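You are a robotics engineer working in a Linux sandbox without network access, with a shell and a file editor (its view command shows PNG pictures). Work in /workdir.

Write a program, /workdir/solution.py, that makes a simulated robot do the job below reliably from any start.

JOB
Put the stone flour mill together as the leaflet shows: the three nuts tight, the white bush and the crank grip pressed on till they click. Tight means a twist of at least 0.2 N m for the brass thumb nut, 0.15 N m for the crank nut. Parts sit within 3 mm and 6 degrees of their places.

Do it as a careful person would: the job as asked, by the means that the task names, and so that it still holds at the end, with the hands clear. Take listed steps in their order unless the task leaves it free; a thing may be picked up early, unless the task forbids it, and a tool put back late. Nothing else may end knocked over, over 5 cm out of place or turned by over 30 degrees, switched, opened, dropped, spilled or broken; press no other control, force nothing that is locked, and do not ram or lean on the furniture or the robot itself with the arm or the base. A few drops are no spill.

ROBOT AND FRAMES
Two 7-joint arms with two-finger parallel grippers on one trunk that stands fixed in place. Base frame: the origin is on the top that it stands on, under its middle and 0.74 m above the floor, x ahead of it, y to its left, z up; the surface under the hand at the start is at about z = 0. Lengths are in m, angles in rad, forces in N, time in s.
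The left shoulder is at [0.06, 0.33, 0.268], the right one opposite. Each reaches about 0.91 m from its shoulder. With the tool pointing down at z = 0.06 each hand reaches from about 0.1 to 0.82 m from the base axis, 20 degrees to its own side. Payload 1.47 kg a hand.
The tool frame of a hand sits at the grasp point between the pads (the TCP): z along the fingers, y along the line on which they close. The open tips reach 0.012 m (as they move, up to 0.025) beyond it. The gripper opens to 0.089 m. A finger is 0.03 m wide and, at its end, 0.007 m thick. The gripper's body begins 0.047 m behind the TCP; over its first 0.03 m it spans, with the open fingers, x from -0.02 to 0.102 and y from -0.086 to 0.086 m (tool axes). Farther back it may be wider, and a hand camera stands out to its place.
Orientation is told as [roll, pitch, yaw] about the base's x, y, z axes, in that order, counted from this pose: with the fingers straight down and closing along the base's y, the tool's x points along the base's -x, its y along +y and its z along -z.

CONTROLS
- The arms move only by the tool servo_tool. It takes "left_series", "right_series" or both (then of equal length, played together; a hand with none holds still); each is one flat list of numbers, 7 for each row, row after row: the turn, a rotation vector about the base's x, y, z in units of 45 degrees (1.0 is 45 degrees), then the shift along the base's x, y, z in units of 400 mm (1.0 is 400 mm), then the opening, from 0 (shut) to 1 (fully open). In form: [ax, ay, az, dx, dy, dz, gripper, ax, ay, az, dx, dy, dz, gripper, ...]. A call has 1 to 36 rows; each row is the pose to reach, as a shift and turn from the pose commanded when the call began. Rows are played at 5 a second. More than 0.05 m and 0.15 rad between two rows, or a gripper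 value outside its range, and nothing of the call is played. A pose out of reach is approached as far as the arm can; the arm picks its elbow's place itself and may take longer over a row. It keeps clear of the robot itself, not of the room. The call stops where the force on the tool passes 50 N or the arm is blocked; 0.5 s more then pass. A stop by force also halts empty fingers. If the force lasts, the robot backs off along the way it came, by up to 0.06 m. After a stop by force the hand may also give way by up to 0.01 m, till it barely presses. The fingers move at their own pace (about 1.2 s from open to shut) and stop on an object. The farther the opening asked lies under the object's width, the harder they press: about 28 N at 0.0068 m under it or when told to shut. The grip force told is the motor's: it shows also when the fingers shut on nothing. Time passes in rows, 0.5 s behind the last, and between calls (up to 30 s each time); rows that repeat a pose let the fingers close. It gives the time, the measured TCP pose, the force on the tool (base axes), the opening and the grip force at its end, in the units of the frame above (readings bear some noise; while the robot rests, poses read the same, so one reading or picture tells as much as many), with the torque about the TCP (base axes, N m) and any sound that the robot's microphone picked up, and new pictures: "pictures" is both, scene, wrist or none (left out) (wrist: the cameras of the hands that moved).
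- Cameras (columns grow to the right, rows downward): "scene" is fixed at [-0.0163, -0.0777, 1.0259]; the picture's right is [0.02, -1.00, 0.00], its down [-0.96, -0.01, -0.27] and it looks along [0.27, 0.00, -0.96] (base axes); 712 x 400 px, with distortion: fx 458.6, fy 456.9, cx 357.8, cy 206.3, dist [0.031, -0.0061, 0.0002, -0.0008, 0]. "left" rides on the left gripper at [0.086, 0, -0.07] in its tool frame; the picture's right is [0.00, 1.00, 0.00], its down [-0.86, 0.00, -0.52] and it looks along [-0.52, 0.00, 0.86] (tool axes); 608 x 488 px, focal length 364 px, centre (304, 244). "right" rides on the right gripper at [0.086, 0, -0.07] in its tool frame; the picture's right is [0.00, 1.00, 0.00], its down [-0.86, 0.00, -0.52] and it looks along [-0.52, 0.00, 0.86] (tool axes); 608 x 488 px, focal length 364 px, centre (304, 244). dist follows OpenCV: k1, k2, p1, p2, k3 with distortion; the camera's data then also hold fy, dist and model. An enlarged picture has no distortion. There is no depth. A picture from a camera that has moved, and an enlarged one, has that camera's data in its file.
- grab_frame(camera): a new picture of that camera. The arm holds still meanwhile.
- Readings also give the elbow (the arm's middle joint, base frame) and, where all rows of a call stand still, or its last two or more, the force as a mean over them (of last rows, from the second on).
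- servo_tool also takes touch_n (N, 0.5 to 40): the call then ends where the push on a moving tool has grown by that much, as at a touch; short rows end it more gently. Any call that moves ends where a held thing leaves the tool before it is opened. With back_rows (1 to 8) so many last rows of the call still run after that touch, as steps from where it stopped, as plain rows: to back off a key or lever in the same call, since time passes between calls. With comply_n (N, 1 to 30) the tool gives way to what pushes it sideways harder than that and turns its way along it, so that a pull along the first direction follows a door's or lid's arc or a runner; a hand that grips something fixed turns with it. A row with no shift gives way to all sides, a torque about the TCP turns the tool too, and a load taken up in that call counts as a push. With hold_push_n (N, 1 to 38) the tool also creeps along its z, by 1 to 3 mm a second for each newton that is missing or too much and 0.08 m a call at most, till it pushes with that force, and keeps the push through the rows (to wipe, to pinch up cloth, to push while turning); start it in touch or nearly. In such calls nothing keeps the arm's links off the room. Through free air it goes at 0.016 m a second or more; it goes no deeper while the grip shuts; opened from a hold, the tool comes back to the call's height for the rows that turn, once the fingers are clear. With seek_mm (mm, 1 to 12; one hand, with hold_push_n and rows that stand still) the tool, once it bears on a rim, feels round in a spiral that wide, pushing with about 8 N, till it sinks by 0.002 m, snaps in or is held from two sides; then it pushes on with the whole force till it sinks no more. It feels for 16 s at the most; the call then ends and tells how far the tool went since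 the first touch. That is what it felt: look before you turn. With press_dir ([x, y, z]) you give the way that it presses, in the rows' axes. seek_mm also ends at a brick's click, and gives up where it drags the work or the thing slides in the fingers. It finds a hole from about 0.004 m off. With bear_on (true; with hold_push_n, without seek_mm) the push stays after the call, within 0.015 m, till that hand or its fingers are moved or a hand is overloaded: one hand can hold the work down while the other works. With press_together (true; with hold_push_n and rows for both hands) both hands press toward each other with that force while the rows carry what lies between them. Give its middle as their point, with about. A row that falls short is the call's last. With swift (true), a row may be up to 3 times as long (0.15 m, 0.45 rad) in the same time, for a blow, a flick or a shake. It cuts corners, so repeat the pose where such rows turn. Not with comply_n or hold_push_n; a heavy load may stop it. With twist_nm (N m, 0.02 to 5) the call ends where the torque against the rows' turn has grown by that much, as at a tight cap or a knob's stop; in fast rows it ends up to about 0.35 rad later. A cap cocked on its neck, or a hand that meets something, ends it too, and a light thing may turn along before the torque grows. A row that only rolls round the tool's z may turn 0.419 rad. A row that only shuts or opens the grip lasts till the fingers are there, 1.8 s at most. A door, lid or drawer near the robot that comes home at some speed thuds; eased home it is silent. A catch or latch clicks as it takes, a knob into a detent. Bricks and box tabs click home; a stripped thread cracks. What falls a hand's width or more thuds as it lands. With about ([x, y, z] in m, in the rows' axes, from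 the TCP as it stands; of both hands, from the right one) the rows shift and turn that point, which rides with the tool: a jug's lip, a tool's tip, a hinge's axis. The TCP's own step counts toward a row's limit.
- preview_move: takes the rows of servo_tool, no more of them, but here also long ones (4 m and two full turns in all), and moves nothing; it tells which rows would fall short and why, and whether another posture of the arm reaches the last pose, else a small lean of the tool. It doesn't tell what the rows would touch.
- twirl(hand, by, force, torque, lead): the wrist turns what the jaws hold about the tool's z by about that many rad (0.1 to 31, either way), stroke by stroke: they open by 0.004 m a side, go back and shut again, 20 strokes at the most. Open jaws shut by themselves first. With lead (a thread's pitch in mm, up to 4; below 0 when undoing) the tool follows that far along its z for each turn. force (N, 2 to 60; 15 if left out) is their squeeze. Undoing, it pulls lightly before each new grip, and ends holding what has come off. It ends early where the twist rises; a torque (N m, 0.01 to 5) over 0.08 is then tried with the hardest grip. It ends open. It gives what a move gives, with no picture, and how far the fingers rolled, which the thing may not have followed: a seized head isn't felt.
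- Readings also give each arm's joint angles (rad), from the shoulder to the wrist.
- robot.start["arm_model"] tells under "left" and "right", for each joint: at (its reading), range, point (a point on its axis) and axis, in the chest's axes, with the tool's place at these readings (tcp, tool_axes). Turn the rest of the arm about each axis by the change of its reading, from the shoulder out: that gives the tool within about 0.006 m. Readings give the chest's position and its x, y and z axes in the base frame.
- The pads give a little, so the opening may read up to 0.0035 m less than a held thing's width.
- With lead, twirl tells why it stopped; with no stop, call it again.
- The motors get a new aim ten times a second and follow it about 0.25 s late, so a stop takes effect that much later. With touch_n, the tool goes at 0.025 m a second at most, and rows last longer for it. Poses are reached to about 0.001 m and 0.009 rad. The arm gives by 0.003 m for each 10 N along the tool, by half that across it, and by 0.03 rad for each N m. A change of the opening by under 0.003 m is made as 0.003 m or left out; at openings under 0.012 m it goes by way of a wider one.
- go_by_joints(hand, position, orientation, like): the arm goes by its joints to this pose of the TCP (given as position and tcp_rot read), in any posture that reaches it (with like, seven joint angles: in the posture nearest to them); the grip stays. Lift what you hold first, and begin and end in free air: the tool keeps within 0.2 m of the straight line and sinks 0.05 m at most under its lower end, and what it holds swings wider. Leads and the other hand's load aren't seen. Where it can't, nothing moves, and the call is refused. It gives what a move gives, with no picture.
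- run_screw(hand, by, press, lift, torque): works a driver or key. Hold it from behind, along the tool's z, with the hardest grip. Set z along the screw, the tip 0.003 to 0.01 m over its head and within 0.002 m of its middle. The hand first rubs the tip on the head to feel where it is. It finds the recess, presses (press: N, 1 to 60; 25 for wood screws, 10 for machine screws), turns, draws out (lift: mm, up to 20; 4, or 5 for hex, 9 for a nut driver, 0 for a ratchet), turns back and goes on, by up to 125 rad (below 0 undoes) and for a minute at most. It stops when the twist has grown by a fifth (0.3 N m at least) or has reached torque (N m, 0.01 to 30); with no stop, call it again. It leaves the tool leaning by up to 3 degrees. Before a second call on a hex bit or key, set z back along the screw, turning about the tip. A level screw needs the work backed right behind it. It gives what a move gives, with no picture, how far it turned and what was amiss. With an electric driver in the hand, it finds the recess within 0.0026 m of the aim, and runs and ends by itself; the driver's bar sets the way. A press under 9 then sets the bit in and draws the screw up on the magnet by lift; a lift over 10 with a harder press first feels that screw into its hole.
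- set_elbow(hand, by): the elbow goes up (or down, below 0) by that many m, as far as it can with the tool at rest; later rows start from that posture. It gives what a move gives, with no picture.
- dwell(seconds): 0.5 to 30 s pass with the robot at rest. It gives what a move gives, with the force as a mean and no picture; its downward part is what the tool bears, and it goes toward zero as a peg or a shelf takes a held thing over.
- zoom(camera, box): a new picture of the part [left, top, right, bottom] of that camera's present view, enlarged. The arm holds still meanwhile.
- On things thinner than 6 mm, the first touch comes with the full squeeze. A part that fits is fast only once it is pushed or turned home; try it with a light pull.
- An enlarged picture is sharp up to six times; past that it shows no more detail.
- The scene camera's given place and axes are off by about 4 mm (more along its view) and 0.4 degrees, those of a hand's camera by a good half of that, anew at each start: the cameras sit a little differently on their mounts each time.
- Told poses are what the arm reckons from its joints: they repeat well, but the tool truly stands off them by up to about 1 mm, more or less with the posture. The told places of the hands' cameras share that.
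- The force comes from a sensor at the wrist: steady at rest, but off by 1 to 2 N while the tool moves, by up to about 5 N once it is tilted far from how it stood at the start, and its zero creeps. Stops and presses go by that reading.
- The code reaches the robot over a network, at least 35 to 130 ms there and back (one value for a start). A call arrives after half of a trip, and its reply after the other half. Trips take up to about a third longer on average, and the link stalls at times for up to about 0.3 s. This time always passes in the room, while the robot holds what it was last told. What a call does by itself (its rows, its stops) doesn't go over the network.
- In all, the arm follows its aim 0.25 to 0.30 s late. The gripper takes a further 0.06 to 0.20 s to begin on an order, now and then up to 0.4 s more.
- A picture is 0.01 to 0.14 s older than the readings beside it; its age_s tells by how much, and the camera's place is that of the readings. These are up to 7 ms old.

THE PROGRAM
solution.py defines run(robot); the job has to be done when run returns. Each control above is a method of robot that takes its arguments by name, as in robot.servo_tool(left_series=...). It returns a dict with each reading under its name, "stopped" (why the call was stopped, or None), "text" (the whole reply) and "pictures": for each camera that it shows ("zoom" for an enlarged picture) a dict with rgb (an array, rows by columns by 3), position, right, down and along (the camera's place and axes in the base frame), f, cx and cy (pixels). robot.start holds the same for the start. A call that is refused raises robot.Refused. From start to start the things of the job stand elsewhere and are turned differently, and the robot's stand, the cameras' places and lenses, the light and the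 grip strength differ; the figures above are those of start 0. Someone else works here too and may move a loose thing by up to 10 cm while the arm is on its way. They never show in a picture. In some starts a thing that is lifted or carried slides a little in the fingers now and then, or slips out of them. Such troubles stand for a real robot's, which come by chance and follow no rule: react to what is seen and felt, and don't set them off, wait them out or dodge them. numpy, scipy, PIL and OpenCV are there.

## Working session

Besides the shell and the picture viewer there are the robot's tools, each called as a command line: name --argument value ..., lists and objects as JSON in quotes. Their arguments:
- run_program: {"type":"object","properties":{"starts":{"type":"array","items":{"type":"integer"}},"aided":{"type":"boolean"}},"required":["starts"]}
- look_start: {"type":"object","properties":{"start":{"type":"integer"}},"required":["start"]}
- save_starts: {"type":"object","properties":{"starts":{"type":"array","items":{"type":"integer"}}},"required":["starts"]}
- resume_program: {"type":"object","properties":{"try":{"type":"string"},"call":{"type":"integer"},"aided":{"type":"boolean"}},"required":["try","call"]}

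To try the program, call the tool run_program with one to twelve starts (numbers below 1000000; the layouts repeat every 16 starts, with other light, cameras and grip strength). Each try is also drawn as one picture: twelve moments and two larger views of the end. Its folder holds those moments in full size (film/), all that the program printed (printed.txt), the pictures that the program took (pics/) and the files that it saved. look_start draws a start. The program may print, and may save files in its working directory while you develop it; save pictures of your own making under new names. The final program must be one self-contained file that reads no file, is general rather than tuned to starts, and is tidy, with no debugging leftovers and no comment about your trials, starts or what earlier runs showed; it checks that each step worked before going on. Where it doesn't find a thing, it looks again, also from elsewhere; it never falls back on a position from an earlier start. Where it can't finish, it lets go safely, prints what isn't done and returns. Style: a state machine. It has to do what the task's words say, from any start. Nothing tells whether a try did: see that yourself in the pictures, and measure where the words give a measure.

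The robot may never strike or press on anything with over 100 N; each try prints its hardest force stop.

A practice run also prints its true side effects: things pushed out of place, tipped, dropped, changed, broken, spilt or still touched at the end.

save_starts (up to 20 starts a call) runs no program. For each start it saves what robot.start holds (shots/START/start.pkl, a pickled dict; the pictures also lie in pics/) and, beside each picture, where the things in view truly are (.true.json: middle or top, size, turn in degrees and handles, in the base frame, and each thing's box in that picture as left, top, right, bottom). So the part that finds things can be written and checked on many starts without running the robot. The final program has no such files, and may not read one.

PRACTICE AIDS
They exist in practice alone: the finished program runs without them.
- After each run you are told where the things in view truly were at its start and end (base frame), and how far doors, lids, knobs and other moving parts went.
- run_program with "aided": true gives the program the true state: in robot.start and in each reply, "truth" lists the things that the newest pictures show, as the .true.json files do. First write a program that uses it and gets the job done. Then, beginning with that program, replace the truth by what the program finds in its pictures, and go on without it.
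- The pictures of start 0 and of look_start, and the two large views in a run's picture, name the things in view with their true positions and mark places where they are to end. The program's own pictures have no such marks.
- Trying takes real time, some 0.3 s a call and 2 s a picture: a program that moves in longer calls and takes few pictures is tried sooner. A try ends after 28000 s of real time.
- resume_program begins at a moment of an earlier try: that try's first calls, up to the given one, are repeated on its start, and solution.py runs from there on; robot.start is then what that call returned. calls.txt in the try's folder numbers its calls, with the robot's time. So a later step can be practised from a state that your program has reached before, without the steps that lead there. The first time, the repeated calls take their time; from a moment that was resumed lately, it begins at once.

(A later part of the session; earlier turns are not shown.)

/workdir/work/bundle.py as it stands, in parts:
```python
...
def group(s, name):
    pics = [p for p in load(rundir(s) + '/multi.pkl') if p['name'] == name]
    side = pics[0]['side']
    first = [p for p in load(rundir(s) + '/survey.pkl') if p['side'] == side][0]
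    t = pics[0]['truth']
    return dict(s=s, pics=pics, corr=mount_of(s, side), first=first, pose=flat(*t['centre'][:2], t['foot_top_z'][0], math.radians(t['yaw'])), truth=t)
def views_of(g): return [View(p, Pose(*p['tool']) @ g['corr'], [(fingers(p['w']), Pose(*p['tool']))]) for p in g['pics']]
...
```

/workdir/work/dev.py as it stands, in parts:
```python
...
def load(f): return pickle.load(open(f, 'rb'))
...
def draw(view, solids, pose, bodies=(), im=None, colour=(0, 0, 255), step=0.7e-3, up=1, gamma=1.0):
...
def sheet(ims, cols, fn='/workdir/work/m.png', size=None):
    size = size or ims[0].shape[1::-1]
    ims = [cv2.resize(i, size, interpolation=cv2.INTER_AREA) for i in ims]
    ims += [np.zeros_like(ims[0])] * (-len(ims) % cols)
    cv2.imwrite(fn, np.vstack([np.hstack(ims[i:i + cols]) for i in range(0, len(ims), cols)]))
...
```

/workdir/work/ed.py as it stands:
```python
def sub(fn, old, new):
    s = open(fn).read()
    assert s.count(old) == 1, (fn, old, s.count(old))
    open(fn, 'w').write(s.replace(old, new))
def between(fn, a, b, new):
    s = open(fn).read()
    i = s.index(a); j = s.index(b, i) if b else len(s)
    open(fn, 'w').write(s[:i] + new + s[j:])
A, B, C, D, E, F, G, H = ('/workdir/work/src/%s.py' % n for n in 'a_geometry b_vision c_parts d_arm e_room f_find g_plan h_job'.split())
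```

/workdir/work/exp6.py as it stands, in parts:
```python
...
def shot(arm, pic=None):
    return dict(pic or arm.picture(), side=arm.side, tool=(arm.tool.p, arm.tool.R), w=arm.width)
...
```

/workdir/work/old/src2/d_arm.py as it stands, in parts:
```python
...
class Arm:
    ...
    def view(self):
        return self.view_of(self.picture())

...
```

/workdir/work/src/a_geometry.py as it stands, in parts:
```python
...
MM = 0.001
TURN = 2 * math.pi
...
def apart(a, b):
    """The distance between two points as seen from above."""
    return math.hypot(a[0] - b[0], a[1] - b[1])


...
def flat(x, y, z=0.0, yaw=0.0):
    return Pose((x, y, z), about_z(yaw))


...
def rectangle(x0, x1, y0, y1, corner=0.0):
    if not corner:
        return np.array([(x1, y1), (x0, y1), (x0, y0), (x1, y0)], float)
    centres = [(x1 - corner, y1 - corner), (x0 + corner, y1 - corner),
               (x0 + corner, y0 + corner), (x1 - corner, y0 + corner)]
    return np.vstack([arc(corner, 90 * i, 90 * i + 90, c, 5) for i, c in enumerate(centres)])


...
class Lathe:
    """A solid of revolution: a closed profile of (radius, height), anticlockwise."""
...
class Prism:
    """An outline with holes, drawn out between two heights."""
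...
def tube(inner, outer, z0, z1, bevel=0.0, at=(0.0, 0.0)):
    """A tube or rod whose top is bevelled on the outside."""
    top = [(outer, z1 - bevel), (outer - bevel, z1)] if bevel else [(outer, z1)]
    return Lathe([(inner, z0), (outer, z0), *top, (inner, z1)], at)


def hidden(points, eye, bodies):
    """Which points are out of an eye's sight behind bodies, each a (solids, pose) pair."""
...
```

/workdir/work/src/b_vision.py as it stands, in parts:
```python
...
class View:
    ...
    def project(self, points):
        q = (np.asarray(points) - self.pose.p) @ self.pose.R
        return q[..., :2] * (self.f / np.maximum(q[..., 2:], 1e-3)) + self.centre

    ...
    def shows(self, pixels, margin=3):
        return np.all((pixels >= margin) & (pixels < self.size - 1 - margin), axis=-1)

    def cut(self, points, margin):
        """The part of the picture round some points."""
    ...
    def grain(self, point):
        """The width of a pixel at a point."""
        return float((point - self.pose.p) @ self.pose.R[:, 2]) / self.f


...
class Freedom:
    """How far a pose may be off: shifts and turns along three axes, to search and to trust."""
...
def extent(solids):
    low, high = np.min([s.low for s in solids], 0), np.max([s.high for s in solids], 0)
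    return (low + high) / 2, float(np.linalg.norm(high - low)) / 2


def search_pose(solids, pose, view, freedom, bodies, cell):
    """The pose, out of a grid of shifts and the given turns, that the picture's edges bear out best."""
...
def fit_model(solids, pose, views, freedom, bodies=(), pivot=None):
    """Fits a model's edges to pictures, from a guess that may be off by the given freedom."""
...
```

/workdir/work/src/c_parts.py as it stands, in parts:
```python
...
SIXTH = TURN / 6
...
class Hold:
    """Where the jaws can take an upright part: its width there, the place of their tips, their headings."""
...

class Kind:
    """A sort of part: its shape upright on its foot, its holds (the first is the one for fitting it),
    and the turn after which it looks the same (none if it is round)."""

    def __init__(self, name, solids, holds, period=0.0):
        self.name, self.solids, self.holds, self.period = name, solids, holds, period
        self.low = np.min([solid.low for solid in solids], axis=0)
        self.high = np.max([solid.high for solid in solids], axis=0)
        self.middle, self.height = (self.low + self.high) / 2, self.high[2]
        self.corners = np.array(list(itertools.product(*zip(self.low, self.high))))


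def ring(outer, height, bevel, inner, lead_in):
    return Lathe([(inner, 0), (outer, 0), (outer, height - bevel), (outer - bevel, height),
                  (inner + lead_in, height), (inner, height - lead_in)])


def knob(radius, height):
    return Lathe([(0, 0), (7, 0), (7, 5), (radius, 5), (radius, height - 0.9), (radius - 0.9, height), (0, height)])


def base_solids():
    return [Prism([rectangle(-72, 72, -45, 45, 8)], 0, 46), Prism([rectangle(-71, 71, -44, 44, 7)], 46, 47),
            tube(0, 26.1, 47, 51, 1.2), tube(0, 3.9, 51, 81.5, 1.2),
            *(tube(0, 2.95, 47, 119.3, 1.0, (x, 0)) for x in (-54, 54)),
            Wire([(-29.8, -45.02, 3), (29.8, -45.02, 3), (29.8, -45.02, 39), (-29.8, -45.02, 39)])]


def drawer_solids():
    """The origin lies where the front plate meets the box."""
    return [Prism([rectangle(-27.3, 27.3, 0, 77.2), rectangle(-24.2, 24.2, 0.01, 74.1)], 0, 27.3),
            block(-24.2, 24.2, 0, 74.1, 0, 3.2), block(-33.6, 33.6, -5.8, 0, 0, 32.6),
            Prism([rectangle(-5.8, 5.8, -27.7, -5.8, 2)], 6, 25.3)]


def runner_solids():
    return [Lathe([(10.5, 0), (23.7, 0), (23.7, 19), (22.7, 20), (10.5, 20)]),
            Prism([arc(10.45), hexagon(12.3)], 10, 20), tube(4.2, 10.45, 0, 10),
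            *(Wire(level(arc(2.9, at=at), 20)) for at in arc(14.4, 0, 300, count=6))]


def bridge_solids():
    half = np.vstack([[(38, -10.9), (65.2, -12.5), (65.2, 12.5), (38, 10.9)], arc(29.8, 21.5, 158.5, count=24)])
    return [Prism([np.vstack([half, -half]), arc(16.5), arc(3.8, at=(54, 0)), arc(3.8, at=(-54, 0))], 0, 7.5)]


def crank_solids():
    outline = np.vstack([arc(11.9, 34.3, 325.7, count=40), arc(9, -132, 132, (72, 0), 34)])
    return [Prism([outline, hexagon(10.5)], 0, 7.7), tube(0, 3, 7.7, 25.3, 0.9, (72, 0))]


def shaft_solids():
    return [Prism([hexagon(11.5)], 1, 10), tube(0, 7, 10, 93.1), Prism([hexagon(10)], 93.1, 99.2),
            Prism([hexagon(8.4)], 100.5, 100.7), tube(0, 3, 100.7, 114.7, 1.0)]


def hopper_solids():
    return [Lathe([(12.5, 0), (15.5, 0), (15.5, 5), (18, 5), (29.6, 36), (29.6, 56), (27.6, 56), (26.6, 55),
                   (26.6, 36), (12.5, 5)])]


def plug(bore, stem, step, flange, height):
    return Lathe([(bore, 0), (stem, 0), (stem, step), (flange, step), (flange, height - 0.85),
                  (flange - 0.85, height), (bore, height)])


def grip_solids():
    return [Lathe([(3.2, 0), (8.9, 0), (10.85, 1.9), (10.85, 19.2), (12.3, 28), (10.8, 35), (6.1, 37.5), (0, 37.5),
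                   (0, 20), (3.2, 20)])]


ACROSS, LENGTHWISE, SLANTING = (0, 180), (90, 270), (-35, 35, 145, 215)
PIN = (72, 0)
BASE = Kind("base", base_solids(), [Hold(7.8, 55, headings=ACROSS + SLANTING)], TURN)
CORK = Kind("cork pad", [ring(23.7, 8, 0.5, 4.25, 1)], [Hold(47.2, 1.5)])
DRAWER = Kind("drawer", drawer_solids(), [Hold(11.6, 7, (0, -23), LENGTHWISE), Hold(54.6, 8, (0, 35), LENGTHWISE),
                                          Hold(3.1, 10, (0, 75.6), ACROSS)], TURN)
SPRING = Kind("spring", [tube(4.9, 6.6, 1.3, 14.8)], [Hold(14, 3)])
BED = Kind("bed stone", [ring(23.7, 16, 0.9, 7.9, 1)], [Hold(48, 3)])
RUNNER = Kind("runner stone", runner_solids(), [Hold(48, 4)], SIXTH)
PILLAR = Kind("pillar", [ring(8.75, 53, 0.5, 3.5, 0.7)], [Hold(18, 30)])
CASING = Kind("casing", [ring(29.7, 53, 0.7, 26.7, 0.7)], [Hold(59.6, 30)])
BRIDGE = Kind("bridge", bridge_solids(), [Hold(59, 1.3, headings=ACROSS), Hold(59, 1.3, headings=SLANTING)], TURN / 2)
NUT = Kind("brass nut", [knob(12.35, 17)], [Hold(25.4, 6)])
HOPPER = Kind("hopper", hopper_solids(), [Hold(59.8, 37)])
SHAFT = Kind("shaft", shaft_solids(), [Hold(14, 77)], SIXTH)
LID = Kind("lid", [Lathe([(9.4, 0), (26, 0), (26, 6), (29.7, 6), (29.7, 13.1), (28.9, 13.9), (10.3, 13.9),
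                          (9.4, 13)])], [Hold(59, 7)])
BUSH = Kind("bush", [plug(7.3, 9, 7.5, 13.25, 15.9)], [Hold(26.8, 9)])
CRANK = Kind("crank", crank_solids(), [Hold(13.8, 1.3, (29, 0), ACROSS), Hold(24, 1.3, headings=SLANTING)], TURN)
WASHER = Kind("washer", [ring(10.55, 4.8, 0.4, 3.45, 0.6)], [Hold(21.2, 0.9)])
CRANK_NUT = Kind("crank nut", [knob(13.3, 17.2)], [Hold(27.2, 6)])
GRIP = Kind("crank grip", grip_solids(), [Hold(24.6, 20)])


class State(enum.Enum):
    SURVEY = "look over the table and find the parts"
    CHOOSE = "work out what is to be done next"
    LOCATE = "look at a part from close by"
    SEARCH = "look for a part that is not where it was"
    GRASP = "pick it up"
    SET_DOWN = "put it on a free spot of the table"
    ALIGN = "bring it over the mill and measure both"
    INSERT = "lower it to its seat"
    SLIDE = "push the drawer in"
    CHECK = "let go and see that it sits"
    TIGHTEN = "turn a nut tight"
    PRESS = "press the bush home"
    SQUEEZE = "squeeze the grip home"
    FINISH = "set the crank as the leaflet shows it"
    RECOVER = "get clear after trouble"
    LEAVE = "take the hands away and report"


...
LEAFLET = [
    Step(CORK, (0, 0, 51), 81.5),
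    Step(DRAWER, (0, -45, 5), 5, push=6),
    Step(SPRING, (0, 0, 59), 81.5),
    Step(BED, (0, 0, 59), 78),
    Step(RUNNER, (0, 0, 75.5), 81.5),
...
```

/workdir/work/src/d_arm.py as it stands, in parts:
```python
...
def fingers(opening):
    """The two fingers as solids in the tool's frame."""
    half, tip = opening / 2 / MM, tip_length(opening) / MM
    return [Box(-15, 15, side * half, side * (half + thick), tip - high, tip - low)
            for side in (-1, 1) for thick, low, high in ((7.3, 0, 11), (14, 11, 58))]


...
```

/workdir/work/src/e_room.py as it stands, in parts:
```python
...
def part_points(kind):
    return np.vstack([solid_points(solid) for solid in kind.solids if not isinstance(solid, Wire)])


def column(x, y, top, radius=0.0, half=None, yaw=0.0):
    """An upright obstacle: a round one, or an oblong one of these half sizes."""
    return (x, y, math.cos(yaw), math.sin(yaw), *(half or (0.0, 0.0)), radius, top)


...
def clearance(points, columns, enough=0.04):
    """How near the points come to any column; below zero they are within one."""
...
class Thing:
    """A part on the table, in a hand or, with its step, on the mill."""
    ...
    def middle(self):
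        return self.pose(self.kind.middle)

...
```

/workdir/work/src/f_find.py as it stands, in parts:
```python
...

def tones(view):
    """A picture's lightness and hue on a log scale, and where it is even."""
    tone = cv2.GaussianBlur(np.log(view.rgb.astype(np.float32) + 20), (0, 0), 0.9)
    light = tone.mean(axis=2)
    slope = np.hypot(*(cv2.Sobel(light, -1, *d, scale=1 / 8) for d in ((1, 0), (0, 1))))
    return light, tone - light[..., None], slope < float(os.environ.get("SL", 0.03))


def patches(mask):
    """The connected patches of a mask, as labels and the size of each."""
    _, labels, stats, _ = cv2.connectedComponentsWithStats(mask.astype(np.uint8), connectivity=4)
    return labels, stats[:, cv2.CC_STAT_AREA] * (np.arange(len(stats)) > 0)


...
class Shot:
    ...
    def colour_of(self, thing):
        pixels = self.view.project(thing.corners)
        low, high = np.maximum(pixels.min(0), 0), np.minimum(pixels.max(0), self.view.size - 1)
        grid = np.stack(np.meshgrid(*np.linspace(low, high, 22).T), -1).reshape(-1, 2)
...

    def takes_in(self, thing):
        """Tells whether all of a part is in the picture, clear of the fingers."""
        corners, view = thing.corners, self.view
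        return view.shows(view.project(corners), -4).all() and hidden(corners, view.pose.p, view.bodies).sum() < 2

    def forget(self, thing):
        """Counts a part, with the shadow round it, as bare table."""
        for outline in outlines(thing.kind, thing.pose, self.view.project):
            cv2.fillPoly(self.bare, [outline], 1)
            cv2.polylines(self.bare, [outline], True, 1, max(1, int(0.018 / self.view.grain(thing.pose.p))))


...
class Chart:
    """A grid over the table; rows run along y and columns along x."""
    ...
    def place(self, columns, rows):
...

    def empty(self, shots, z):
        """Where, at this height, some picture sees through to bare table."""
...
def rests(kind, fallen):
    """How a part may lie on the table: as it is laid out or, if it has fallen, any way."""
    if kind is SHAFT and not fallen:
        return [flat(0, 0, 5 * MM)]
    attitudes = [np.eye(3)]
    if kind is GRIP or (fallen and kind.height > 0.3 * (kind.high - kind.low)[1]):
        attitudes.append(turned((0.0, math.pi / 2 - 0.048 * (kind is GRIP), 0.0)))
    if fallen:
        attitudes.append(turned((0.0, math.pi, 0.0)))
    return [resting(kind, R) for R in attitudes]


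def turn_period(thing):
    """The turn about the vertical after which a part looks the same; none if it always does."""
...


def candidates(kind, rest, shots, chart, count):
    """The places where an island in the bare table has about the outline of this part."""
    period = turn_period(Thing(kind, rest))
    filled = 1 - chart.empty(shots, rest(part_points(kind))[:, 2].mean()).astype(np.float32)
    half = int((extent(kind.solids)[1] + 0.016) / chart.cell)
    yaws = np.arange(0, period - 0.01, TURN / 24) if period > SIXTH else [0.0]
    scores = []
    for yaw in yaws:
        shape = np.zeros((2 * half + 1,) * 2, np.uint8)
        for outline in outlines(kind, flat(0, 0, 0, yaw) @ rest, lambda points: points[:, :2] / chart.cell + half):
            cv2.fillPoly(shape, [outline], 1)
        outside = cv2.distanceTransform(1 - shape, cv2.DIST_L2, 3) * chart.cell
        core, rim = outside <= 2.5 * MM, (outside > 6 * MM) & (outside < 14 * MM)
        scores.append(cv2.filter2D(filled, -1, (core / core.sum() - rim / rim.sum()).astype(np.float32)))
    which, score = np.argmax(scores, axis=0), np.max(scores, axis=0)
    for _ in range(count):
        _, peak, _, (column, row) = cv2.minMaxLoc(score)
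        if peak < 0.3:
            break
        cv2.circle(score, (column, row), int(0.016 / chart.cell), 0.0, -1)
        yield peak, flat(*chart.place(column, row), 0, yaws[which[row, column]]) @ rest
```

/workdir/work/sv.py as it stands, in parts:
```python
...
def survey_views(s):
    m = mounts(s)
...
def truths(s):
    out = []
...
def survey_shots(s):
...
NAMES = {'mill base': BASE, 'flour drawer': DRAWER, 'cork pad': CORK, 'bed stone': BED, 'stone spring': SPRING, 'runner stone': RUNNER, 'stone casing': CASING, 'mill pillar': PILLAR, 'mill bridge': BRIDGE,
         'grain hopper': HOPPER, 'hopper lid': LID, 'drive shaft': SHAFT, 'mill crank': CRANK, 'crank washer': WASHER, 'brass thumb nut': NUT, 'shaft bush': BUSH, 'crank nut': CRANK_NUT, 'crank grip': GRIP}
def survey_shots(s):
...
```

```bash
cd /workdir/work; python3 - <<'EOF'
from ed import *
sub(F, 'slope < float(os.environ.get("SL", 0.03))', 'slope < 0.012 + 2.2 * np.percentile(slope[::4, ::4], 30)')
open(F, 'a').write('''

def likeness(thing, shots):
    """Sets a candidate's pose right and tells how well the edges bear it out, and what colour it has."""
    def distance(shot):
        return np.linalg.norm(thing.middle - shot.view.pose.p)

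    shots = sorted((shot for shot in shots if shot.takes_in(thing)), key=distance)[:3]
    if not shots:
        return None
    turns = np.radians(range(-12, 13, 3) if turn_period(thing) > SIXTH else (0,))
    freedom = Freedom((9 * MM, 9 * MM, 0), (5 * MM, 5 * MM, 0, 0, 0, 0.1 * (len(turns) > 1)), [(0, 0, t) for t in turns])
    fits = [fit_model(thing.kind.solids, thing.pose, [shot.view.cut(thing.corners, 0.02)], freedom) for shot in shots]
    return fits, [shot.colour_of(Thing(thing.kind, fit.pose)) for shot, fit in zip(shots, fits)]
''')
EOF
cat > t2.py <<'EOF'
from sv import *
import sys
for s in map(int, sys.argv[1].split(',')):
    shots = survey_shots(s); T = truths(s); chart = Chart(2 * MM)
    t0 = time.time(); out = []
    for name, kind in NAMES.items():
        for rest in rests(kind, False):
            for p, pose in candidates(kind, rest, shots, chart, 24 if kind in (WASHER, CASING, SPRING, SHAFT, PILLAR, BUSH, NUT, CRANK_NUT, GRIP) else 7):
                r = likeness(Thing(kind, pose), shots)
                if r: out.append((name, p, (pose.p, pose.R), [(f.pose(kind.middle), f.pose.yaw, f.share, f.count) for f in r[0]], r[1], pose(kind.middle)))
    print(s, '%.1fs' % (time.time() - t0), len(out), flush=True)
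    pickle.dump(out, open(f'cache/cand{s}.pkl', 'wb'))
EOF
python3 t2.py 0,1,2,3,4,5,6,7 & python3 t2.py 8,9,10,11,12,13,14,15; wait
cat > t3.py <<'EOF'
from sv import *
C = {s: load(f'cache/cand{s}.pkl') for s in range(16)}
for name, kind in NAMES.items():
    tr, fa, cols, nv = [], [], [], []
    for s in range(16):
        T = [t for t in truths(s) if t['name'] == name]
        if len(T) < (2 if kind in (PILLAR, NUT) else 1): continue
        cs = [c for c in C[s] if c[0] == name]
        for t in T:
            hit = [c for c in cs if apart(c[5], t['centre']) < 0.012]
            if not hit: print('  MISSED', s, name, t['centre']); continue
            c = max(hit, key=lambda c: np.mean([f[2] for f in c[3]]))
            tr.append([np.mean([f[2] for f in c[3]]), np.max([apart(f[0], t['centre']) for f in c[3]]) / MM]); cols += list(c[4]); nv.append(len(c[3]))
        f = [np.mean([f[2] for f in c[3]]) for c in cs if all(apart(c[5], t['centre']) > 0.02 for t in T)]
        fa.append(max(f, default=0))
    if tr:
        tr, cols = np.array(tr), np.array(cols)
        print('%-12s n%2d share %.2f..%.2f false<=%.2f (med %.2f) err med %.1f max %.1f views %d' % (kind.name, len(tr), tr[:, 0].min(), tr[:, 0].max(), max(fa), np.median(fa), np.median(tr[:, 1]), tr[:, 1].max(), min(nv)), 'col', np.median(cols, 0).round(2), np.percentile(cols, 5, 0).round(2), np.percentile(cols, 95, 0).round(2))
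EOF
python3 t3.py
```

```text
0 18.7s 282
8 21.0s 277
1 20.2s 273
9 22.5s 273
2 20.6s 272
10 19.4s 271
3 19.6s 270
11 19.6s 272
4 21.7s 285
12 20.9s 274
5 17.2s 274
13 16.9s 268
6 20.3s 263
14 19.4s 275
7 19.4s 277
15 18.6s 277
base         n16 share 0.76..0.91 false<=0.54 (med 0.39) err med 1.1 max 2.8 views 1 col [-0.31 -0.08  0.01] [-0.42 -0.09  0.01] [-0.24 -0.06  0.01]
  MISSED 7 flour drawer [0.08, -0.141, 0.017]
  MISSED 9 flour drawer [0.15, -0.087, 0.017]
  MISSED 13 flour drawer [0.097, -0.114, 0.017]
drawer       n12 share 0.73..0.86 false<=0.68 (med 0.36) err med 1.6 max 3.1 views 1 col [-0.21  0.19 -0.19] [-0.38  0.16 -0.21] [-0.05  0.2  -0.16]
cork pad     n14 share 0.92..0.98 false<=0.82 (med 0.78) err med 1.7 max 4.3 views 1 col [-0.24  0.31 -0.32] [-0.3   0.31 -0.32] [-0.2   0.32 -0.31]
bed stone    n14 share 0.79..0.87 false<=0.89 (med 0.87) err med 1.7 max 5.2 views 1 col [-0.3   0.01 -0.  ] [-0.41  0.01 -0.01] [-0.21  0.02  0.  ]
spring       n14 share 0.68..0.91 false<=0.86 (med 0.79) err med 3.4 max 5.7 views 2 col [-0.11  0.    0.  ] [-0.34 -0.   -0.  ] [0.09 0.01 0.01]
  MISSED 12 runner stone [0.67, 0.087, 0.01]
runner stone n15 share 0.67..0.90 false<=0.78 (med 0.73) err med 1.6 max 5.5 views 2 col [ 0.15  0.11 -0.14] [-0.01  0.1  -0.14] [ 0.21  0.12 -0.13]
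casing       n16 share 0.78..0.94 false<=0.80 (med 0.69) err med 1.4 max 3.1 views 2 col [-0.4 -0.   0. ] [-0.56 -0.01 -0.  ] [-0.27 -0.    0.01]
pillar       n32 share 0.84..0.95 false<=0.74 (med 0.69) err med 1.3 max 3.4 views 1 col [-0.84  0.    0.01] [-1.05 -0.    0.  ] [-0.52  0.01  0.01]
  MISSED 10 mill bridge [0.656, 0.267, 0.004]
bridge       n15 share 0.83..0.92 false<=0.45 (med 0.35) err med 1.8 max 4.6 views 2 col [-0.47 -0.11  0.01] [-0.62 -0.13  0.01] [-0.22 -0.07  0.02]
hopper       n14 share 0.82..0.91 false<=0.75 (med 0.69) err med 1.7 max 3.6 views 2 col [-1.12  0.52 -0.44] [-1.26  0.47 -0.49] [-0.99  0.59 -0.41]
lid          n16 share 0.85..0.97 false<=0.67 (med 0.63) err med 1.2 max 2.8 views 1 col [ 0.09  0.19 -0.2 ] [ 0.    0.17 -0.22] [ 0.14  0.2  -0.18]
shaft        n16 share 0.61..0.80 false<=0.79 (med 0.55) err med 1.9 max 8.7 views 1 col [-0.27  0.06 -0.06] [-0.35  0.03 -0.15] [-0.    0.14 -0.02]
crank        n16 share 0.88..0.94 false<=0.60 (med 0.52) err med 1.7 max 5.2 views 2 col [-0.45 -0.1   0.01] [-0.57 -0.12  0.01] [-0.22 -0.06  0.02]
washer       n15 share 0.82..0.99 false<=0.90 (med 0.84) err med 1.5 max 5.1 views 3 col [0.29 0.01 0.01] [-0.13 -0.03 -0.01] [0.54 0.02 0.06]
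brass nut    n10 share 0.91..0.98 false<=0.92 (med 0.83) err med 1.5 max 3.0 views 1 col [-0.1   0.42 -0.6 ] [-0.55  0.03 -0.62] [ 0.39  0.43 -0.06]
bush         n 4 share 0.80..0.89 false<=0.84 (med 0.78) err med 1.4 max 1.9 views 2 col [ 0.32  0.02 -0.01] [ 0.24  0.   -0.02] [0.43 0.03 0.01]
crank nut    n 1 share 0.88..0.88 false<=0.90 (med 0.90) err med 1.0 max 1.0 views 2 col [-0.45  0.    0.01] [-0.46  0.    0.01] [-0.45  0.    0.01]
```

```bash
cd /workdir/work; python3 - <<'EOF'
from ed import *
between(C, 'class Kind:', '        self.low = np.min', '''class Kind:
    """A sort of part: its shape upright on its foot, its colour against the table's (lightness, red and blue on a
    log scale, and how much they vary), its holds (the first is the one for fitting it), and the turn after
    which it looks the same (none if it is round)."""

    def __init__(self, name, solids, colour, holds, period=0.0):
        self.name, self.solids, self.holds, self.period = name, solids, holds, period
        self.colour, self.gloss = np.array(colour[:3]), colour[3]
''')
between(C, 'ACROSS, LENGTHWISE', 'class State', '''ACROSS, LENGTHWISE, SLANTING = (0, 180), (90, 270), (-35, 35, 145, 215)
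PIN = (72, 0)
GREEN, WOOD, BLACK, STEEL = (-0.4, -0.1, 0.01, 1), (-0.05, 0.19, -0.2, 1.3), (-0.7, 0, 0.01, 1.3), (-0.1, 0, 0, 1.6)
BASE = Kind("base", base_solids(), GREEN, [Hold(7.8, 55, headings=ACROSS + SLANTING)], TURN)
CORK = Kind("cork pad", [ring(23.7, 8, 0.5, 4.25, 1)], (-0.24, 0.31, -0.32, 1), [Hold(47.2, 1.5)])
DRAWER = Kind("drawer", drawer_solids(), WOOD, [Hold(11.6, 7, (0, -23), LENGTHWISE), Hold(54.6, 8, (0, 35), LENGTHWISE),
                                                Hold(3.1, 10, (0, 75.6), ACROSS)], TURN)
SPRING = Kind("spring", [tube(4.9, 6.6, 1.3, 14.8)], STEEL, [Hold(14, 3)])
BED = Kind("bed stone", [ring(23.7, 16, 0.9, 7.9, 1)], (-0.35, 0.01, 0, 1), [Hold(48, 3)])
RUNNER = Kind("runner stone", runner_solids(), (0.12, 0.11, -0.14, 1), [Hold(48, 4)], SIXTH)
PILLAR = Kind("pillar", [ring(8.75, 53, 0.5, 3.5, 0.7)], BLACK, [Hold(18, 30)])
CASING = Kind("casing", [ring(29.7, 53, 0.7, 26.7, 0.7)], (-0.35, 0, 0, 1.3), [Hold(59.6, 30)])
BRIDGE = Kind("bridge", bridge_solids(), GREEN, [Hold(59, 1.3, headings=ACROSS), Hold(59, 1.3, headings=SLANTING)],
              TURN / 2)
NUT = Kind("brass nut", [knob(12.35, 17)], (-0.1, 0.38, -0.55, 3), [Hold(25.4, 6)])
HOPPER = Kind("hopper", hopper_solids(), (-1.0, 0.52, -0.44, 2), [Hold(59.8, 37)])
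SHAFT = Kind("shaft", shaft_solids(), (-0.25, 0.06, -0.06, 2), [Hold(14, 77)], SIXTH)
LID = Kind("lid", [Lathe([(9.4, 0), (26, 0), (26, 6), (29.7, 6), (29.7, 13.1), (28.9, 13.9), (10.3, 13.9),
                          (9.4, 13)])], WOOD, [Hold(59, 7)])
BUSH = Kind("bush", [plug(7.3, 9, 7.5, 13.25, 15.9)], (0.32, 0.02, -0.01, 1), [Hold(26.8, 9)])
CRANK = Kind("crank", crank_solids(), GREEN, [Hold(13.8, 1.3, (29, 0), ACROSS), Hold(24, 1.3, headings=SLANTING)], TURN)
WASHER = Kind("washer", [ring(10.55, 4.8, 0.4, 3.45, 0.6)], (0.2, 0.01, 0.01, 2), [Hold(21.2, 0.9)])
CRANK_NUT = Kind("crank nut", [knob(13.3, 17.2)], BLACK, [Hold(27.2, 6)])
GRIP = Kind("crank grip", grip_solids(), WOOD, [Hold(24.6, 20)])


''')
between(F, 'def likeness(', None, '''def likeness(thing, shots):
    """Sets a candidate's place right, and tells how well the nearest pictures bear out its edges and colour."""
    kind = thing.kind
    shots = sorted((shot for shot in shots if shot.sight_of(thing) > 0.5),
                   key=lambda shot: np.linalg.norm(thing.middle - shot.view.pose.p) - shot.sight_of(thing))[:3]
    misses = [np.linalg.norm((shot.colour_of(thing) - kind.colour) / (0.25, 0.04, 0.04)) / kind.gloss for shot in shots]
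    if not shots or min(misses) > 4:
        return 0.0
    turns = np.radians(range(-12, 13, 3) if turn_period(thing) > SIXTH else (0,))
    freedom = Freedom((9 * MM, 9 * MM, 0), (5 * MM, 5 * MM, 0, 0, 0, 0.1 * (len(turns) > 1)),
                      [(0, 0, turn) for turn in turns])
    fits = [fit_model(kind.solids, thing.pose, [shot.view.cut(thing.corners, 0.02)], freedom) for shot in shots]
    middles = np.array([fit.pose(kind.middle) for fit in fits])
    scatter = np.linalg.norm(middles - np.median(middles, axis=0), axis=1)
    thing.pose = fits[scatter.argmin()].pose
    misses = [np.linalg.norm((shot.colour_of(Thing(kind, fit.pose)) - kind.colour) / (0.25, 0.04, 0.04)) / kind.gloss
              for shot, fit in zip(shots, fits)]
    thing.dbg = (np.mean([fit.share for fit in fits]), np.sort(misses)[(len(misses) - 1) // 2], scatter.mean() / MM, len(shots))
    return np.mean([fit.share for fit in fits]) - 0.15 * max(np.sort(misses)[(len(misses) - 1) // 2] - 1, 0) - 0.03 * scatter.mean() / MM


def overlap(a, b):
    return min(clearance(one.pose(part_points(one.kind)), other.columns) for one, other in ((a, b), (b, a))) < -4 * MM


def find_parts(wanted, shots, chart, known=(), fallen=False):
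    """The likeliest place of each wanted part, leaving out what stands where known things do."""
    found = []
    for kind in dict.fromkeys(wanted):
        for rest in rests(kind, fallen):
            for shape, pose in candidates(kind, rest, shots, chart, int(8 + 0.2 / extent(kind.solids)[1])):
                thing = Thing(kind, pose)
                if not any(overlap(thing, other) for other in known):
                    found.append((likeness(thing, shots) + 0.5 * shape, thing)); thing.shape = shape; thing.score = found[-1][0]
    things, wanted = [], list(wanted)
    find_parts.found = found
    for score, thing in sorted(found, key=lambda pair: -pair[0]):
        if score > 0.8 and thing.kind in wanted and not any(overlap(thing, other) for other in things):
            wanted.remove(thing.kind)
            things.append(thing)
    return things
''')
between(F, '    def takes_in(', '    def forget', '''    def sight_of(self, thing):
        """The share of a part that is in the picture and clear of the fingers."""
        points, view = np.vstack([thing.corners, (thing.corners + thing.middle) / 2]), self.view
        return np.mean(view.shows(view.project(points), 0) & ~hidden(points, view.pose.p, view.bodies))

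''')
EOF
cat > t2.py <<'EOF'
from sv import *
import sys
KIT = [BASE] + [s.kind for s in LEAFLET]
for s in map(int, sys.argv[1].split(',')):
    shots = survey_shots(s); T = truths(s); chart = Chart(2 * MM)
    t0 = time.time(); things = find_parts(KIT, shots, chart); out = []
    for th in things:
        tt = [t for t in T if NAMES.get(t['name']) is th.kind]
        d = min([apart(t['centre'], th.middle) for t in tt], default=np.nan) / MM
        rivals = [o for _, o in find_parts.found if o.kind is th.kind and not any(overlap(o, x) for x in things)]
        rival = max(rivals, key=lambda o: o.score, default=None)
        others = [o for _, o in find_parts.found if o.kind is not th.kind and overlap(o, th)]
        other = max(others, key=lambda o: o.score, default=None)
        full = len(tt) == KIT.count(th.kind)
        if (full and d > 5) or th.score < 1.1 or (rival and th.score - rival.score < 0.15) or (other and th.score - other.score < 0.1):
            out.append('   %-11s d %4.0f score %.2f shape %.2f %s' % (th.kind.name, d, th.score, th.shape, np.round(th.dbg, 2)) + (' rival %.2f sh %.2f %s at %s' % (rival.score, rival.shape, np.round(getattr(rival, 'dbg', 0), 2), rival.middle[:2].round(2)) if rival and th.score - rival.score < 0.15 else '') + (' other %s %.2f' % (other.kind.name, other.score) if other and th.score - other.score < 0.1 else ''))
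    missing = collections.Counter(k.name for k in KIT) - collections.Counter(t.kind.name for t in things)
    print(s, '%.1fs' % (time.time() - t0), dict(missing), *out, sep='\n' if out else ' ', flush=True)
    pickle.dump([(t.kind.name, t.pose.p, t.pose.R) for t in things], open(f'cache/found{s}.pkl', 'wb'))
EOF
python3 t2.py 0,1,2,3,4,5,6,7 > a.txt & python3 t2.py 8,9,10,11,12,13,14,15 > b.txt; wait; cat a.txt b.txt | tr -s ' ' | awk '/^[0-9.]+s?$/ {printf "%s ", $0; next} {print}'
```

```text
0 16.6s {}
 spring d 0 score 1.22 shape 0.98 [0.79 0.17 1.91 3. ] rival 1.22 sh 0.98 [0.79 0.17 1.91 3. ] at [0.18 0.17]
 drawer d 2 score 1.15 shape 0.75 [0.82 1.17 0.48 3. ] rival 1.15 sh 0.75 [0.82 1.17 0.48 3. ] at [ 0.19 -0.29]
 casing d 1 score 1.15 shape 0.78 [0.78 0.17 0.94 3. ] rival 1.15 sh 0.78 [0.78 0.17 0.94 3. ] at [0.59 0.07]
 crank nut d nan score 1.13 shape 0.77 [0.78 0.17 1.17 2. ] rival 1.05 sh 0.82 [0.77 0.11 4.03 2. ] at [0.24 0.65]
1 15.9s {'pillar': 1}
 casing d 1 score 1.34 shape 0.97 [0.87 0.16 0.71 3. ] rival 1.34 sh 0.97 [0.87 0.16 0.71 3. ] at [0.31 0.23]
 spring d 0 score 1.28 shape 1.00 [0.85 0.4 2.25 3. ] rival 1.28 sh 1.00 [0.85 0.4 2.25 3. ] at [0.43 0.34]
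 drawer d nan score 1.13 shape 0.69 [0.82 0.53 1.22 2. ] rival 1.13 sh 0.69 [0.82 0.53 1.22 2. ] at [ 0.12 -0.01]
 brass nut d 1 score 0.95 shape 0.99 [0.94 4.07 0.65 3. ] rival 0.87 sh 0.76 [0.79 2.63 1.67 2. ] at [0.24 0.62]
2 16.4s {}
 casing d 1 score 1.37 shape 0.98 [0.89 0.36 0.39 3. ] rival 1.37 sh 0.98 [0.89 0.36 0.39 3. ] at [0.2 0.26]
 spring d nan score 1.29 shape 0.98 [0.84 0.31 1.33 3. ] rival 1.29 sh 0.98 [0.84 0.31 1.33 3. ] at [0.16 0.13]
 drawer d 1 score 1.21 shape 0.83 [0.83 0.27 1.37 3. ] rival 1.21 sh 0.83 [0.83 0.27 1.37 3. ] at [ 0.33 -0.06]
3 15.1s {}
 casing d 1 score 1.30 shape 0.97 [0.83 0.12 0.52 3. ] rival 1.30 sh 0.97 [0.83 0.12 0.52 3. ] at [0.42 0.08]
 spring d 1 score 1.29 shape 1.00 [0.83 0.39 1.25 3. ] rival 1.29 sh 1.00 [0.83 0.39 1.25 3. ] at [0.43 0.22]
 drawer d 1 score 1.23 shape 0.85 [0.81 0.79 0.24 3. ] rival 1.23 sh 0.85 [0.81 0.79 0.24 3. ] at [ 0.3 -0.25]
 shaft d 296 score 1.05 shape 0.75 [0.68 1.06 0. 1. ] rival 0.98 sh 0.78 [0.71 0.35 4.12 3. ] at [ 0.48 -0.05]
4 15.4s {}
 casing d 1 score 1.28 shape 0.96 [0.81 0.15 0.46 3. ] rival 1.28 sh 0.96 [0.81 0.15 0.46 3. ] at [0.3 0.21]
 drawer d 2 score 1.16 shape 0.85 [0.76 0.52 0.84 2. ] rival 1.16 sh 0.85 [0.76 0.52 0.84 2. ] at [ 0.21 -0.17]
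 spring d 1 score 1.10 shape 1.00 [0.66 0.31 1.93 3. ] rival 1.10 sh 1.00 [0.66 0.31 1.93 3. ] at [0.37 0.36]
 shaft d 1 score 1.06 shape 0.88 [0.66 0.55 1.19 3. ]
5 16.4s {}
 spring d 3 score 1.26 shape 0.97 [0.8 0.41 0.91 2. ] rival 1.26 sh 0.97 [0.8 0.41 0.91 2. ] at [0.07 0.22]
 drawer d 1 score 1.23 shape 0.86 [0.85 0.66 1.4 3. ] rival 1.23 sh 0.86 [0.85 0.66 1.4 3. ] at [ 0.29 -0.11]
 casing d 2 score 1.01 shape 0.88 [0.61 0.2 1.36 3. ] rival 1.01 sh 0.88 [0.61 0.2 1.36 3. ] at [0.52 0.08]
 shaft d 2 score 0.94 shape 0.77 [0.66 0.3 3.6 3. ]
6 17.6s {}
 casing d 0 score 1.28 shape 0.91 [0.83 0.26 0.26 2. ] rival 1.28 sh 0.91 [0.83 0.26 0.26 2. ] at [ 0.3 -0.16]
 drawer d 0 score 1.21 shape 0.84 [0.81 0.62 0.63 3. ] rival 1.21 sh 0.84 [0.81 0.62 0.63 3. ] at [ 0.27 -0.43]
 spring d 4 score 1.09 shape 0.98 [0.68 0.29 2.67 3. ] rival 1.09 sh 0.98 [0.68 0.29 2.67 3. ] at [0.54 0.02]
 crank grip d nan score 1.08 shape 0.95 [0.64 0.31 1.19 3. ]
7 16.9s {'drawer': 1}
 bed stone d 5 score 1.33 shape 0.99 [0.86 0.21 0.72 3. ]
 casing d 1 score 1.29 shape 0.95 [0.86 0.18 1.52 2. ] rival 1.29 sh 0.95 [0.86 0.18 1.52 2. ] at [ 0.23 -0.05]
 spring d 5 score 1.18 shape 0.98 [0.8 0.25 3.73 3. ] rival 1.18 sh 0.98 [0.8 0.25 3.73 3. ] at [0.33 0.21]
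 shaft d 1 score 0.95 shape 0.64 [0.69 0.48 2.03 3. ] rival 0.81 sh 0.73 [0.46 1.09 0. 1. ] at [0.26 0.67]
8 16.8s {}
 casing d 1 score 1.38 shape 0.89 [0.94 0.27 0.38 3. ] rival 1.38 sh 0.89 [0.94 0.27 0.38 3. ] at [0.17 0.46]
 spring d 1 score 1.33 shape 1.00 [0.87 0.65 1.39 3. ] rival 1.33 sh 1.00 [0.87 0.65 1.39 3. ] at [0.2 0.22]
 drawer d 1 score 1.06 shape 0.69 [0.73 0.71 0.52 2. ] rival 1.06 sh 0.69 [0.73 0.71 0.52 2. ] at [ 0.15 -0.16]
9 16.7s {}
 spring d 1 score 1.37 shape 1.00 [0.91 0.33 1.26 3. ] rival 1.37 sh 1.00 [0.91 0.33 1.26 3. ] at [0.19 0.13]
 casing d 1 score 1.35 shape 0.94 [0.89 0.27 0.44 3. ] rival 1.35 sh 0.94 [0.89 0.27 0.44 3. ] at [0.25 0.36]
 drawer d 1 score 1.13 shape 0.66 [0.84 0.59 1.42 2. ] rival 1.13 sh 0.66 [0.84 0.59 1.42 2. ] at [ 0.15 -0.09]
 crank grip d nan score 1.09 shape 0.94 [0.65 0.59 1.18 3. ]
 shaft d 549 score 0.90 shape 0.95 [0.45 1.17 0. 1. ] rival 0.84 sh 0.81 [0.51 1.45 0. 1. ] at [0.11 0.08]
10 15.5s {}
 casing d 1 score 1.33 shape 0.98 [0.86 0.57 0.66 3. ] rival 1.33 sh 0.98 [0.86 0.57 0.66 3. ] at [0.21 0.31]
 spring d 1 score 1.26 shape 1.00 [0.8 0.3 1.37 3. ] rival 1.26 sh 1.00 [0.8 0.3 1.37 3. ] at [0.22 0.01]
 drawer d 1 score 1.12 shape 0.83 [0.73 0.51 0.65 3. ] rival 1.12 sh 0.83 [0.73 0.51 0.65 3. ] at [ 0.27 -0.08]
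 shaft d 1 score 0.96 shape 0.66 [0.78 0.66 4.74 3. ] other lid 0.95
11 14.1s {}
 casing d 1 score 1.27 shape 0.94 [0.82 0.35 0.51 3. ] rival 1.27 sh 0.94 [0.82 0.35 0.51 3. ] at [0.3 0.19]
 washer d 1 score 1.24 shape 0.84 [0.84 0.57 0.75 3. ] rival 1.10 sh 1.00 [0.8 2.24 0.43 2. ] at [0.23 0.56]
 drawer d 1 score 1.19 shape 0.82 [0.8 0.54 0.5 3. ] rival 1.19 sh 0.82 [0.8 0.54 0.5 3. ] at [ 0.24 -0.1 ]
 spring d 3 score 1.09 shape 1.00 [0.69 0.37 3.17 3. ] rival 1.09 sh 1.00 [0.69 0.37 3.17 3. ] at [0.32 0.41]
 shaft d 1 score 1.03 shape 0.83 [0.65 0.16 1.32 3. ] other lid 0.96
12 16.1s {}
 casing d 1 score 1.37 shape 0.96 [0.9 0.39 0.27 3. ] rival 1.37 sh 0.96 [0.9 0.39 0.27 3. ] at [0.5 0.3]
 spring d 1 score 1.27 shape 0.99 [0.81 0.12 1.09 3. ] rival 1.27 sh 0.99 [0.81 0.12 1.09 3. ] at [0.51 0.13]
 drawer d 2 score 1.06 shape 0.69 [0.75 0.64 1.33 3. ] rival 1.06 sh 0.69 [0.75 0.64 1.33 3. ] at [ 0.29 -0.47]
 shaft d 322 score 0.99 shape 0.75 [0.65 1.25 0. 1. ]
13 15.0s {'drawer': 1}
 casing d 0 score 1.32 shape 0.98 [0.85 0.18 0.62 3. ] rival 1.32 sh 0.98 [0.85 0.18 0.62 3. ] at [0.36 0.24]
 spring d 0 score 1.20 shape 0.99 [0.76 0.49 1.7 3. ] rival 1.20 sh 0.99 [0.76 0.49 1.7 3. ] at [0.27 0.2 ]
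 shaft d 1 score 0.98 shape 0.79 [0.63 0.67 1.45 3. ]
14 17.1s {}
 crank nut d nan score 1.26 shape 0.90 [0.84 0.28 1.1 2. ] rival 1.20 sh 0.82 [0.92 0.2 4.39 2. ] at [0.24 0.6 ]
 casing d 1 score 1.22 shape 0.91 [0.8 0.19 1.03 3. ] rival 1.22 sh 0.91 [0.8 0.19 1.03 3. ] at [0.46 0.3 ]
 drawer d 0 score 1.18 shape 0.71 [0.85 0.54 0.65 3. ] rival 1.18 sh 0.71 [0.85 0.54 0.65 3. ] at [ 0.41 -0.31]
 spring d 1 score 1.14 shape 0.96 [0.7 0.49 1.49 3. ] rival 1.14 sh 0.96 [0.7 0.49 1.49 3. ] at [0.42 0.11]
 shaft d 1 score 1.01 shape 0.83 [0.64 0.16 1.34 3. ]
15 15.2s {}
 spring d nan score 1.40 shape 1.00 [0.92 0.44 0.64 3. ] rival 1.40 sh 1.00 [0.92 0.44 0.64 3. ] at [0.21 0.28]
 casing d 1 score 1.36 shape 0.97 [0.89 0.41 0.4 3. ] rival 1.36 sh 0.97 [0.89 0.41 0.4 3. ] at [0.21 0.13]
 drawer d 1 score 1.11 shape 0.73 [0.78 0.76 1.21 3. ] rival 1.11 sh 0.73 [0.78 0.76 1.21 3. ] at [ 0.4 -0.28]
```

```bash
cd /workdir/work; python3 - <<'EOF'
from ed import *
sub(C, '''

class State(''', '''HOLDER = Kind("shaft in its holder", [Prism([rectangle(-20, 20, -20, 20, 2), rectangle(-8, 8, -8, 8)], 0, 29),
                                      tube(0, 7, 29, 98), tube(0, 3, 98, 119)], WOOD, [], TURN / 4)


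class State(''')
sub(C, 'shaft_solids(), (-0.25, 0.06, -0.06, 2)', 'shaft_solids(), STEEL')
sub(F, '''    if kind is SHAFT and not fallen:
        return [flat(0, 0, 5 * MM)]
    attitudes = [np.eye(3)]
    if kind is GRIP or (fallen and kind.height > 0.3 * (kind.high - kind.low)[1]):
''', '''    attitudes, fallen = [np.eye(3)], fallen and kind not in (BASE, HOLDER)
    if kind is GRIP or (fallen and kind.height > 0.3 * (kind.high - kind.low)[1]):
''')
sub(F, 'rest(part_points(kind))[:, 2].mean()', 'np.median(rest(part_points(kind))[:, 2]) / 2 + Thing(kind, rest).middle[2] / 3')
between(F, 'def likeness(', 'def find_parts', '''def likeness(thing, shots):
    """Sets a candidate's place right, and tells how well the nearest pictures bear out its edges and colour."""
    kind = thing.kind
    shots = sorted((shot for shot in shots if shot.sight_of(thing) > 0.4),
                   key=lambda shot: np.linalg.norm(thing.middle - shot.view.pose.p) - shot.sight_of(thing))[:4]

    def off_colour():
        misses = [(shot.colour_of(thing) - kind.colour) / (0.25, 0.04, 0.04) for shot in shots]
        return min(map(np.linalg.norm, misses), default=math.inf) / kind.gloss

    if off_colour() > 4:
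        return 0.0
    turns = np.radians(range(-12, 13, 3) if turn_period(thing) > SIXTH else (0,))
    spread = (5 * MM, 5 * MM, 0, 0, 0, 0.1 * (len(turns) > 1))
    freedom = Freedom((9 * MM, 9 * MM, 0), spread, [(0, 0, turn) for turn in turns])
    views = [shot.view.cut(thing.corners, 0.02) for shot in shots]
    poses = [search_pose(kind.solids, thing.pose, view, freedom, (), view.grain(thing.pose.p)) for view in views]
    middles = np.array([pose(kind.middle) for pose in poses])
    scatter = np.linalg.norm(middles - np.median(middles, axis=0), axis=1)
    fit = fit_model(kind.solids, poses[scatter.argmin()], views, Freedom((0, 0, 0), spread))
    thing.pose = fit.pose
    thing.dbg = (fit.share, off_colour(), np.median(scatter) / MM, len(shots))
    return fit.share - 0.15 * max(off_colour() - 1, 0) - 0.02 * np.median(scatter) / MM - 0.15 / len(views)


def overlap(a, b):
    points = [np.vstack([thing.pose(part_points(thing.kind)), thing.middle * (1, 1, 0)]) for thing in (a, b)]
    return min(clearance(points[0], b.columns), clearance(points[1], a.columns)) < -4 * MM


''')
sub(F, 'score > 0.8', 'score > 0.7')
open(F, 'a').write('''

def map_room(room, shots):
    """Notes the bare table, and everything else that the pictures can't see through as columns of clutter."""
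    chart = Chart(8 * MM)
    for shot, thing in itertools.product(shots, room.things):
        shot.forget(thing)
    labels, sizes = patches(chart.empty(shots, 0.0))
    x, y = chart.place(*np.meshgrid(*map(np.arange, chart.size)))
    room.floor = np.stack([x, y, 0 * x], axis=-1)[::2, ::2][((labels == sizes.argmax()) & (x > 0.1))[::2, ::2]]
    standing, heights = x > 0.06, np.zeros_like(x)
    for foot in (np.zeros(2), *(arm.shoulder for arm in room.arms)):
        standing &= np.hypot(x - foot[0], y - foot[1]) > 0.11
    for z in np.arange(4 * MM, CLUTTER_TOP, 0.02):
        standing &= chart.empty(shots, z) == 0
        heights[standing] = z + 0.02
    room.clutter = []
    for i, strip in enumerate(heights.T):
        for top, cells in itertools.groupby(enumerate(strip), key=lambda cell: cell[1]):
            rows = [row for row, _ in cells]
            if top:
                half = np.array([1, len(rows)]) * chart.cell / 2
                room.clutter.append(column(*chart.place(i, np.mean(rows)), top, half=tuple(half)))
''')
sub(F, '''def tones(view):''', '''CLUTTER_TOP = 0.27


def tones(view):''')
sub('t2.py', "KIT = [BASE] + [s.kind for s in LEAFLET]", "KIT = [BASE] + [HOLDER if s.kind is SHAFT else s.kind for s in LEAFLET]; NAMES['drive shaft'] = HOLDER")
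sub('t2.py', "th.score < 1.1", "th.score < 0.95")
EOF
python3 t2.py 0,1,2,3,4,5,6,7 > a.txt & python3 t2.py 8,9,10,11,12,13,14,15 > b.txt; wait; cat a.txt b.txt | tr -s ' ' | awk '/^[0-9.]+s?$/ {printf "%s ", $0; next} {print}'
```

```text
0 18.8s {'shaft in its holder': 1}
 crank nut d nan score 1.04 shape 0.77 [0.75 0.02 1.1 2. ] rival 0.90 sh 0.76 [0.66 0.12 3.75 2. ] at [0.24 0.65]
1 18.0s {'drawer': 1, 'pillar': 1, 'shaft in its holder': 1}
2 17.8s {'shaft in its holder': 1}
3 18.5s {'shaft in its holder': 1}
 hopper d nan score 0.95 shape 0.69 [0.7 0.46 0.88 2. ]
4 17.8s {'shaft in its holder': 1}
 bush d nan score 1.27 shape 0.93 [0.85 0.43 0.61 4. ] other crank nut 1.22
5 18.7s {}
 washer d 3 score 1.11 shape 0.79 [0.77 0.25 1.17 4. ] rival 1.04 sh 0.95 [0.69 1.46 0.95 4. ] at [0.26 0.45]
 shaft in its holder d 1 score 0.76 shape 0.60 [0.52 0.28 1.17 4. ] other lid 0.77
6 19.7s {'shaft in its holder': 1}
 spring d 340 score 0.95 shape 0.92 [0.7 1.93 1.11 3. ] rival 0.90 sh 0.98 [0.51 0.05 3.09 4. ] at [0.54 0.02] other washer 1.08
7 20.7s {'drawer': 1, 'shaft in its holder': 1}
8 18.9s {}
 drawer d 3 score 0.92 shape 0.67 [0.66 0.52 1.05 3. ]
 shaft in its holder d 3 score 0.78 shape 0.51 [0.6 0.49 2.01 4. ] other lid 0.78
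9 18.4s {'drawer': 1, 'shaft in its holder': 1}
10 18.1s {}
 shaft in its holder d 7 score 0.74 shape 0.70 [0.49 0.27 3.43 4. ] other lid 0.79
11 16.5s {'shaft in its holder': 1}
 washer d 1 score 1.08 shape 0.84 [0.71 0.53 0.79 4. ] rival 1.02 sh 1.00 [0.72 1.83 1.94 4. ] at [0.25 0.5 ]
12 17.5s {'drawer': 1, 'shaft in its holder': 1}
13 17.4s {'drawer': 1, 'shaft in its holder': 1}
 casing d 0 score 1.19 shape 0.97 [0.76 0.13 1.02 4. ] rival 1.07 sh 0.98 [0.74 1.1 0. 1. ] at [ 0.26 -0.77]
14 18.6s {'shaft in its holder': 1}
 washer d 0 score 1.13 shape 0.89 [0.75 0.11 1.1 4. ] rival 1.04 sh 0.97 [0.74 1.82 1.11 4. ] at [0.38 0.4 ]
 crank nut d nan score 1.02 shape 0.88 [0.66 0.28 1.26 3. ] rival 0.93 sh 0.72 [0.73 0.2 3.89 2. ] at [0.24 0.6 ]
15 17.9s {'shaft in its holder': 1}
```

```bash
cd /workdir/work; cat > t3.py <<'EOF'
from sv import *
from bundle import *
ims = []
for s in range(8, 16):
    try: g = group(s, 'drive shaft')
    except Exception as e: continue
    vs = views_of(g); t = g['truth']
    best = max((fit_model(HOLDER.solids, flat(*t['centre'][:2], 0, y), vs, Freedom((.002, .002, 0), (.003, .003, 0, 0, 0, .2))) for y in np.radians(range(0, 90, 6))), key=lambda f: f.share)
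    print(s, len(vs), best.share, np.degrees(best.pose.yaw) % 90, t['yaw'] % 90)
    ims += [draw(v, HOLDER.solids, best.pose) for v in vs[:2]]
for s, i in ((0, 2), (3, 2), (7, 2), (13, 4)):
    v = survey_views(s)[i]; t = [t for t in truths(s) if t['name'] == 'drive shaft'][0]
    pose = flat(*t['centre'][:2], 0, math.radians(t['yaw']))
    ims.append(draw(v.cut(pose(HOLDER.corners), 0.02), HOLDER.solids, pose, up=4))
sheet(ims[-8:], 4, size=(450, 360))
EOF
python3 t3.py
```

```text
10 8 0.5333333333333333 12.792813076889777 7.0
15 8 0.5614035087719298 5.201726672904574 6.0
```

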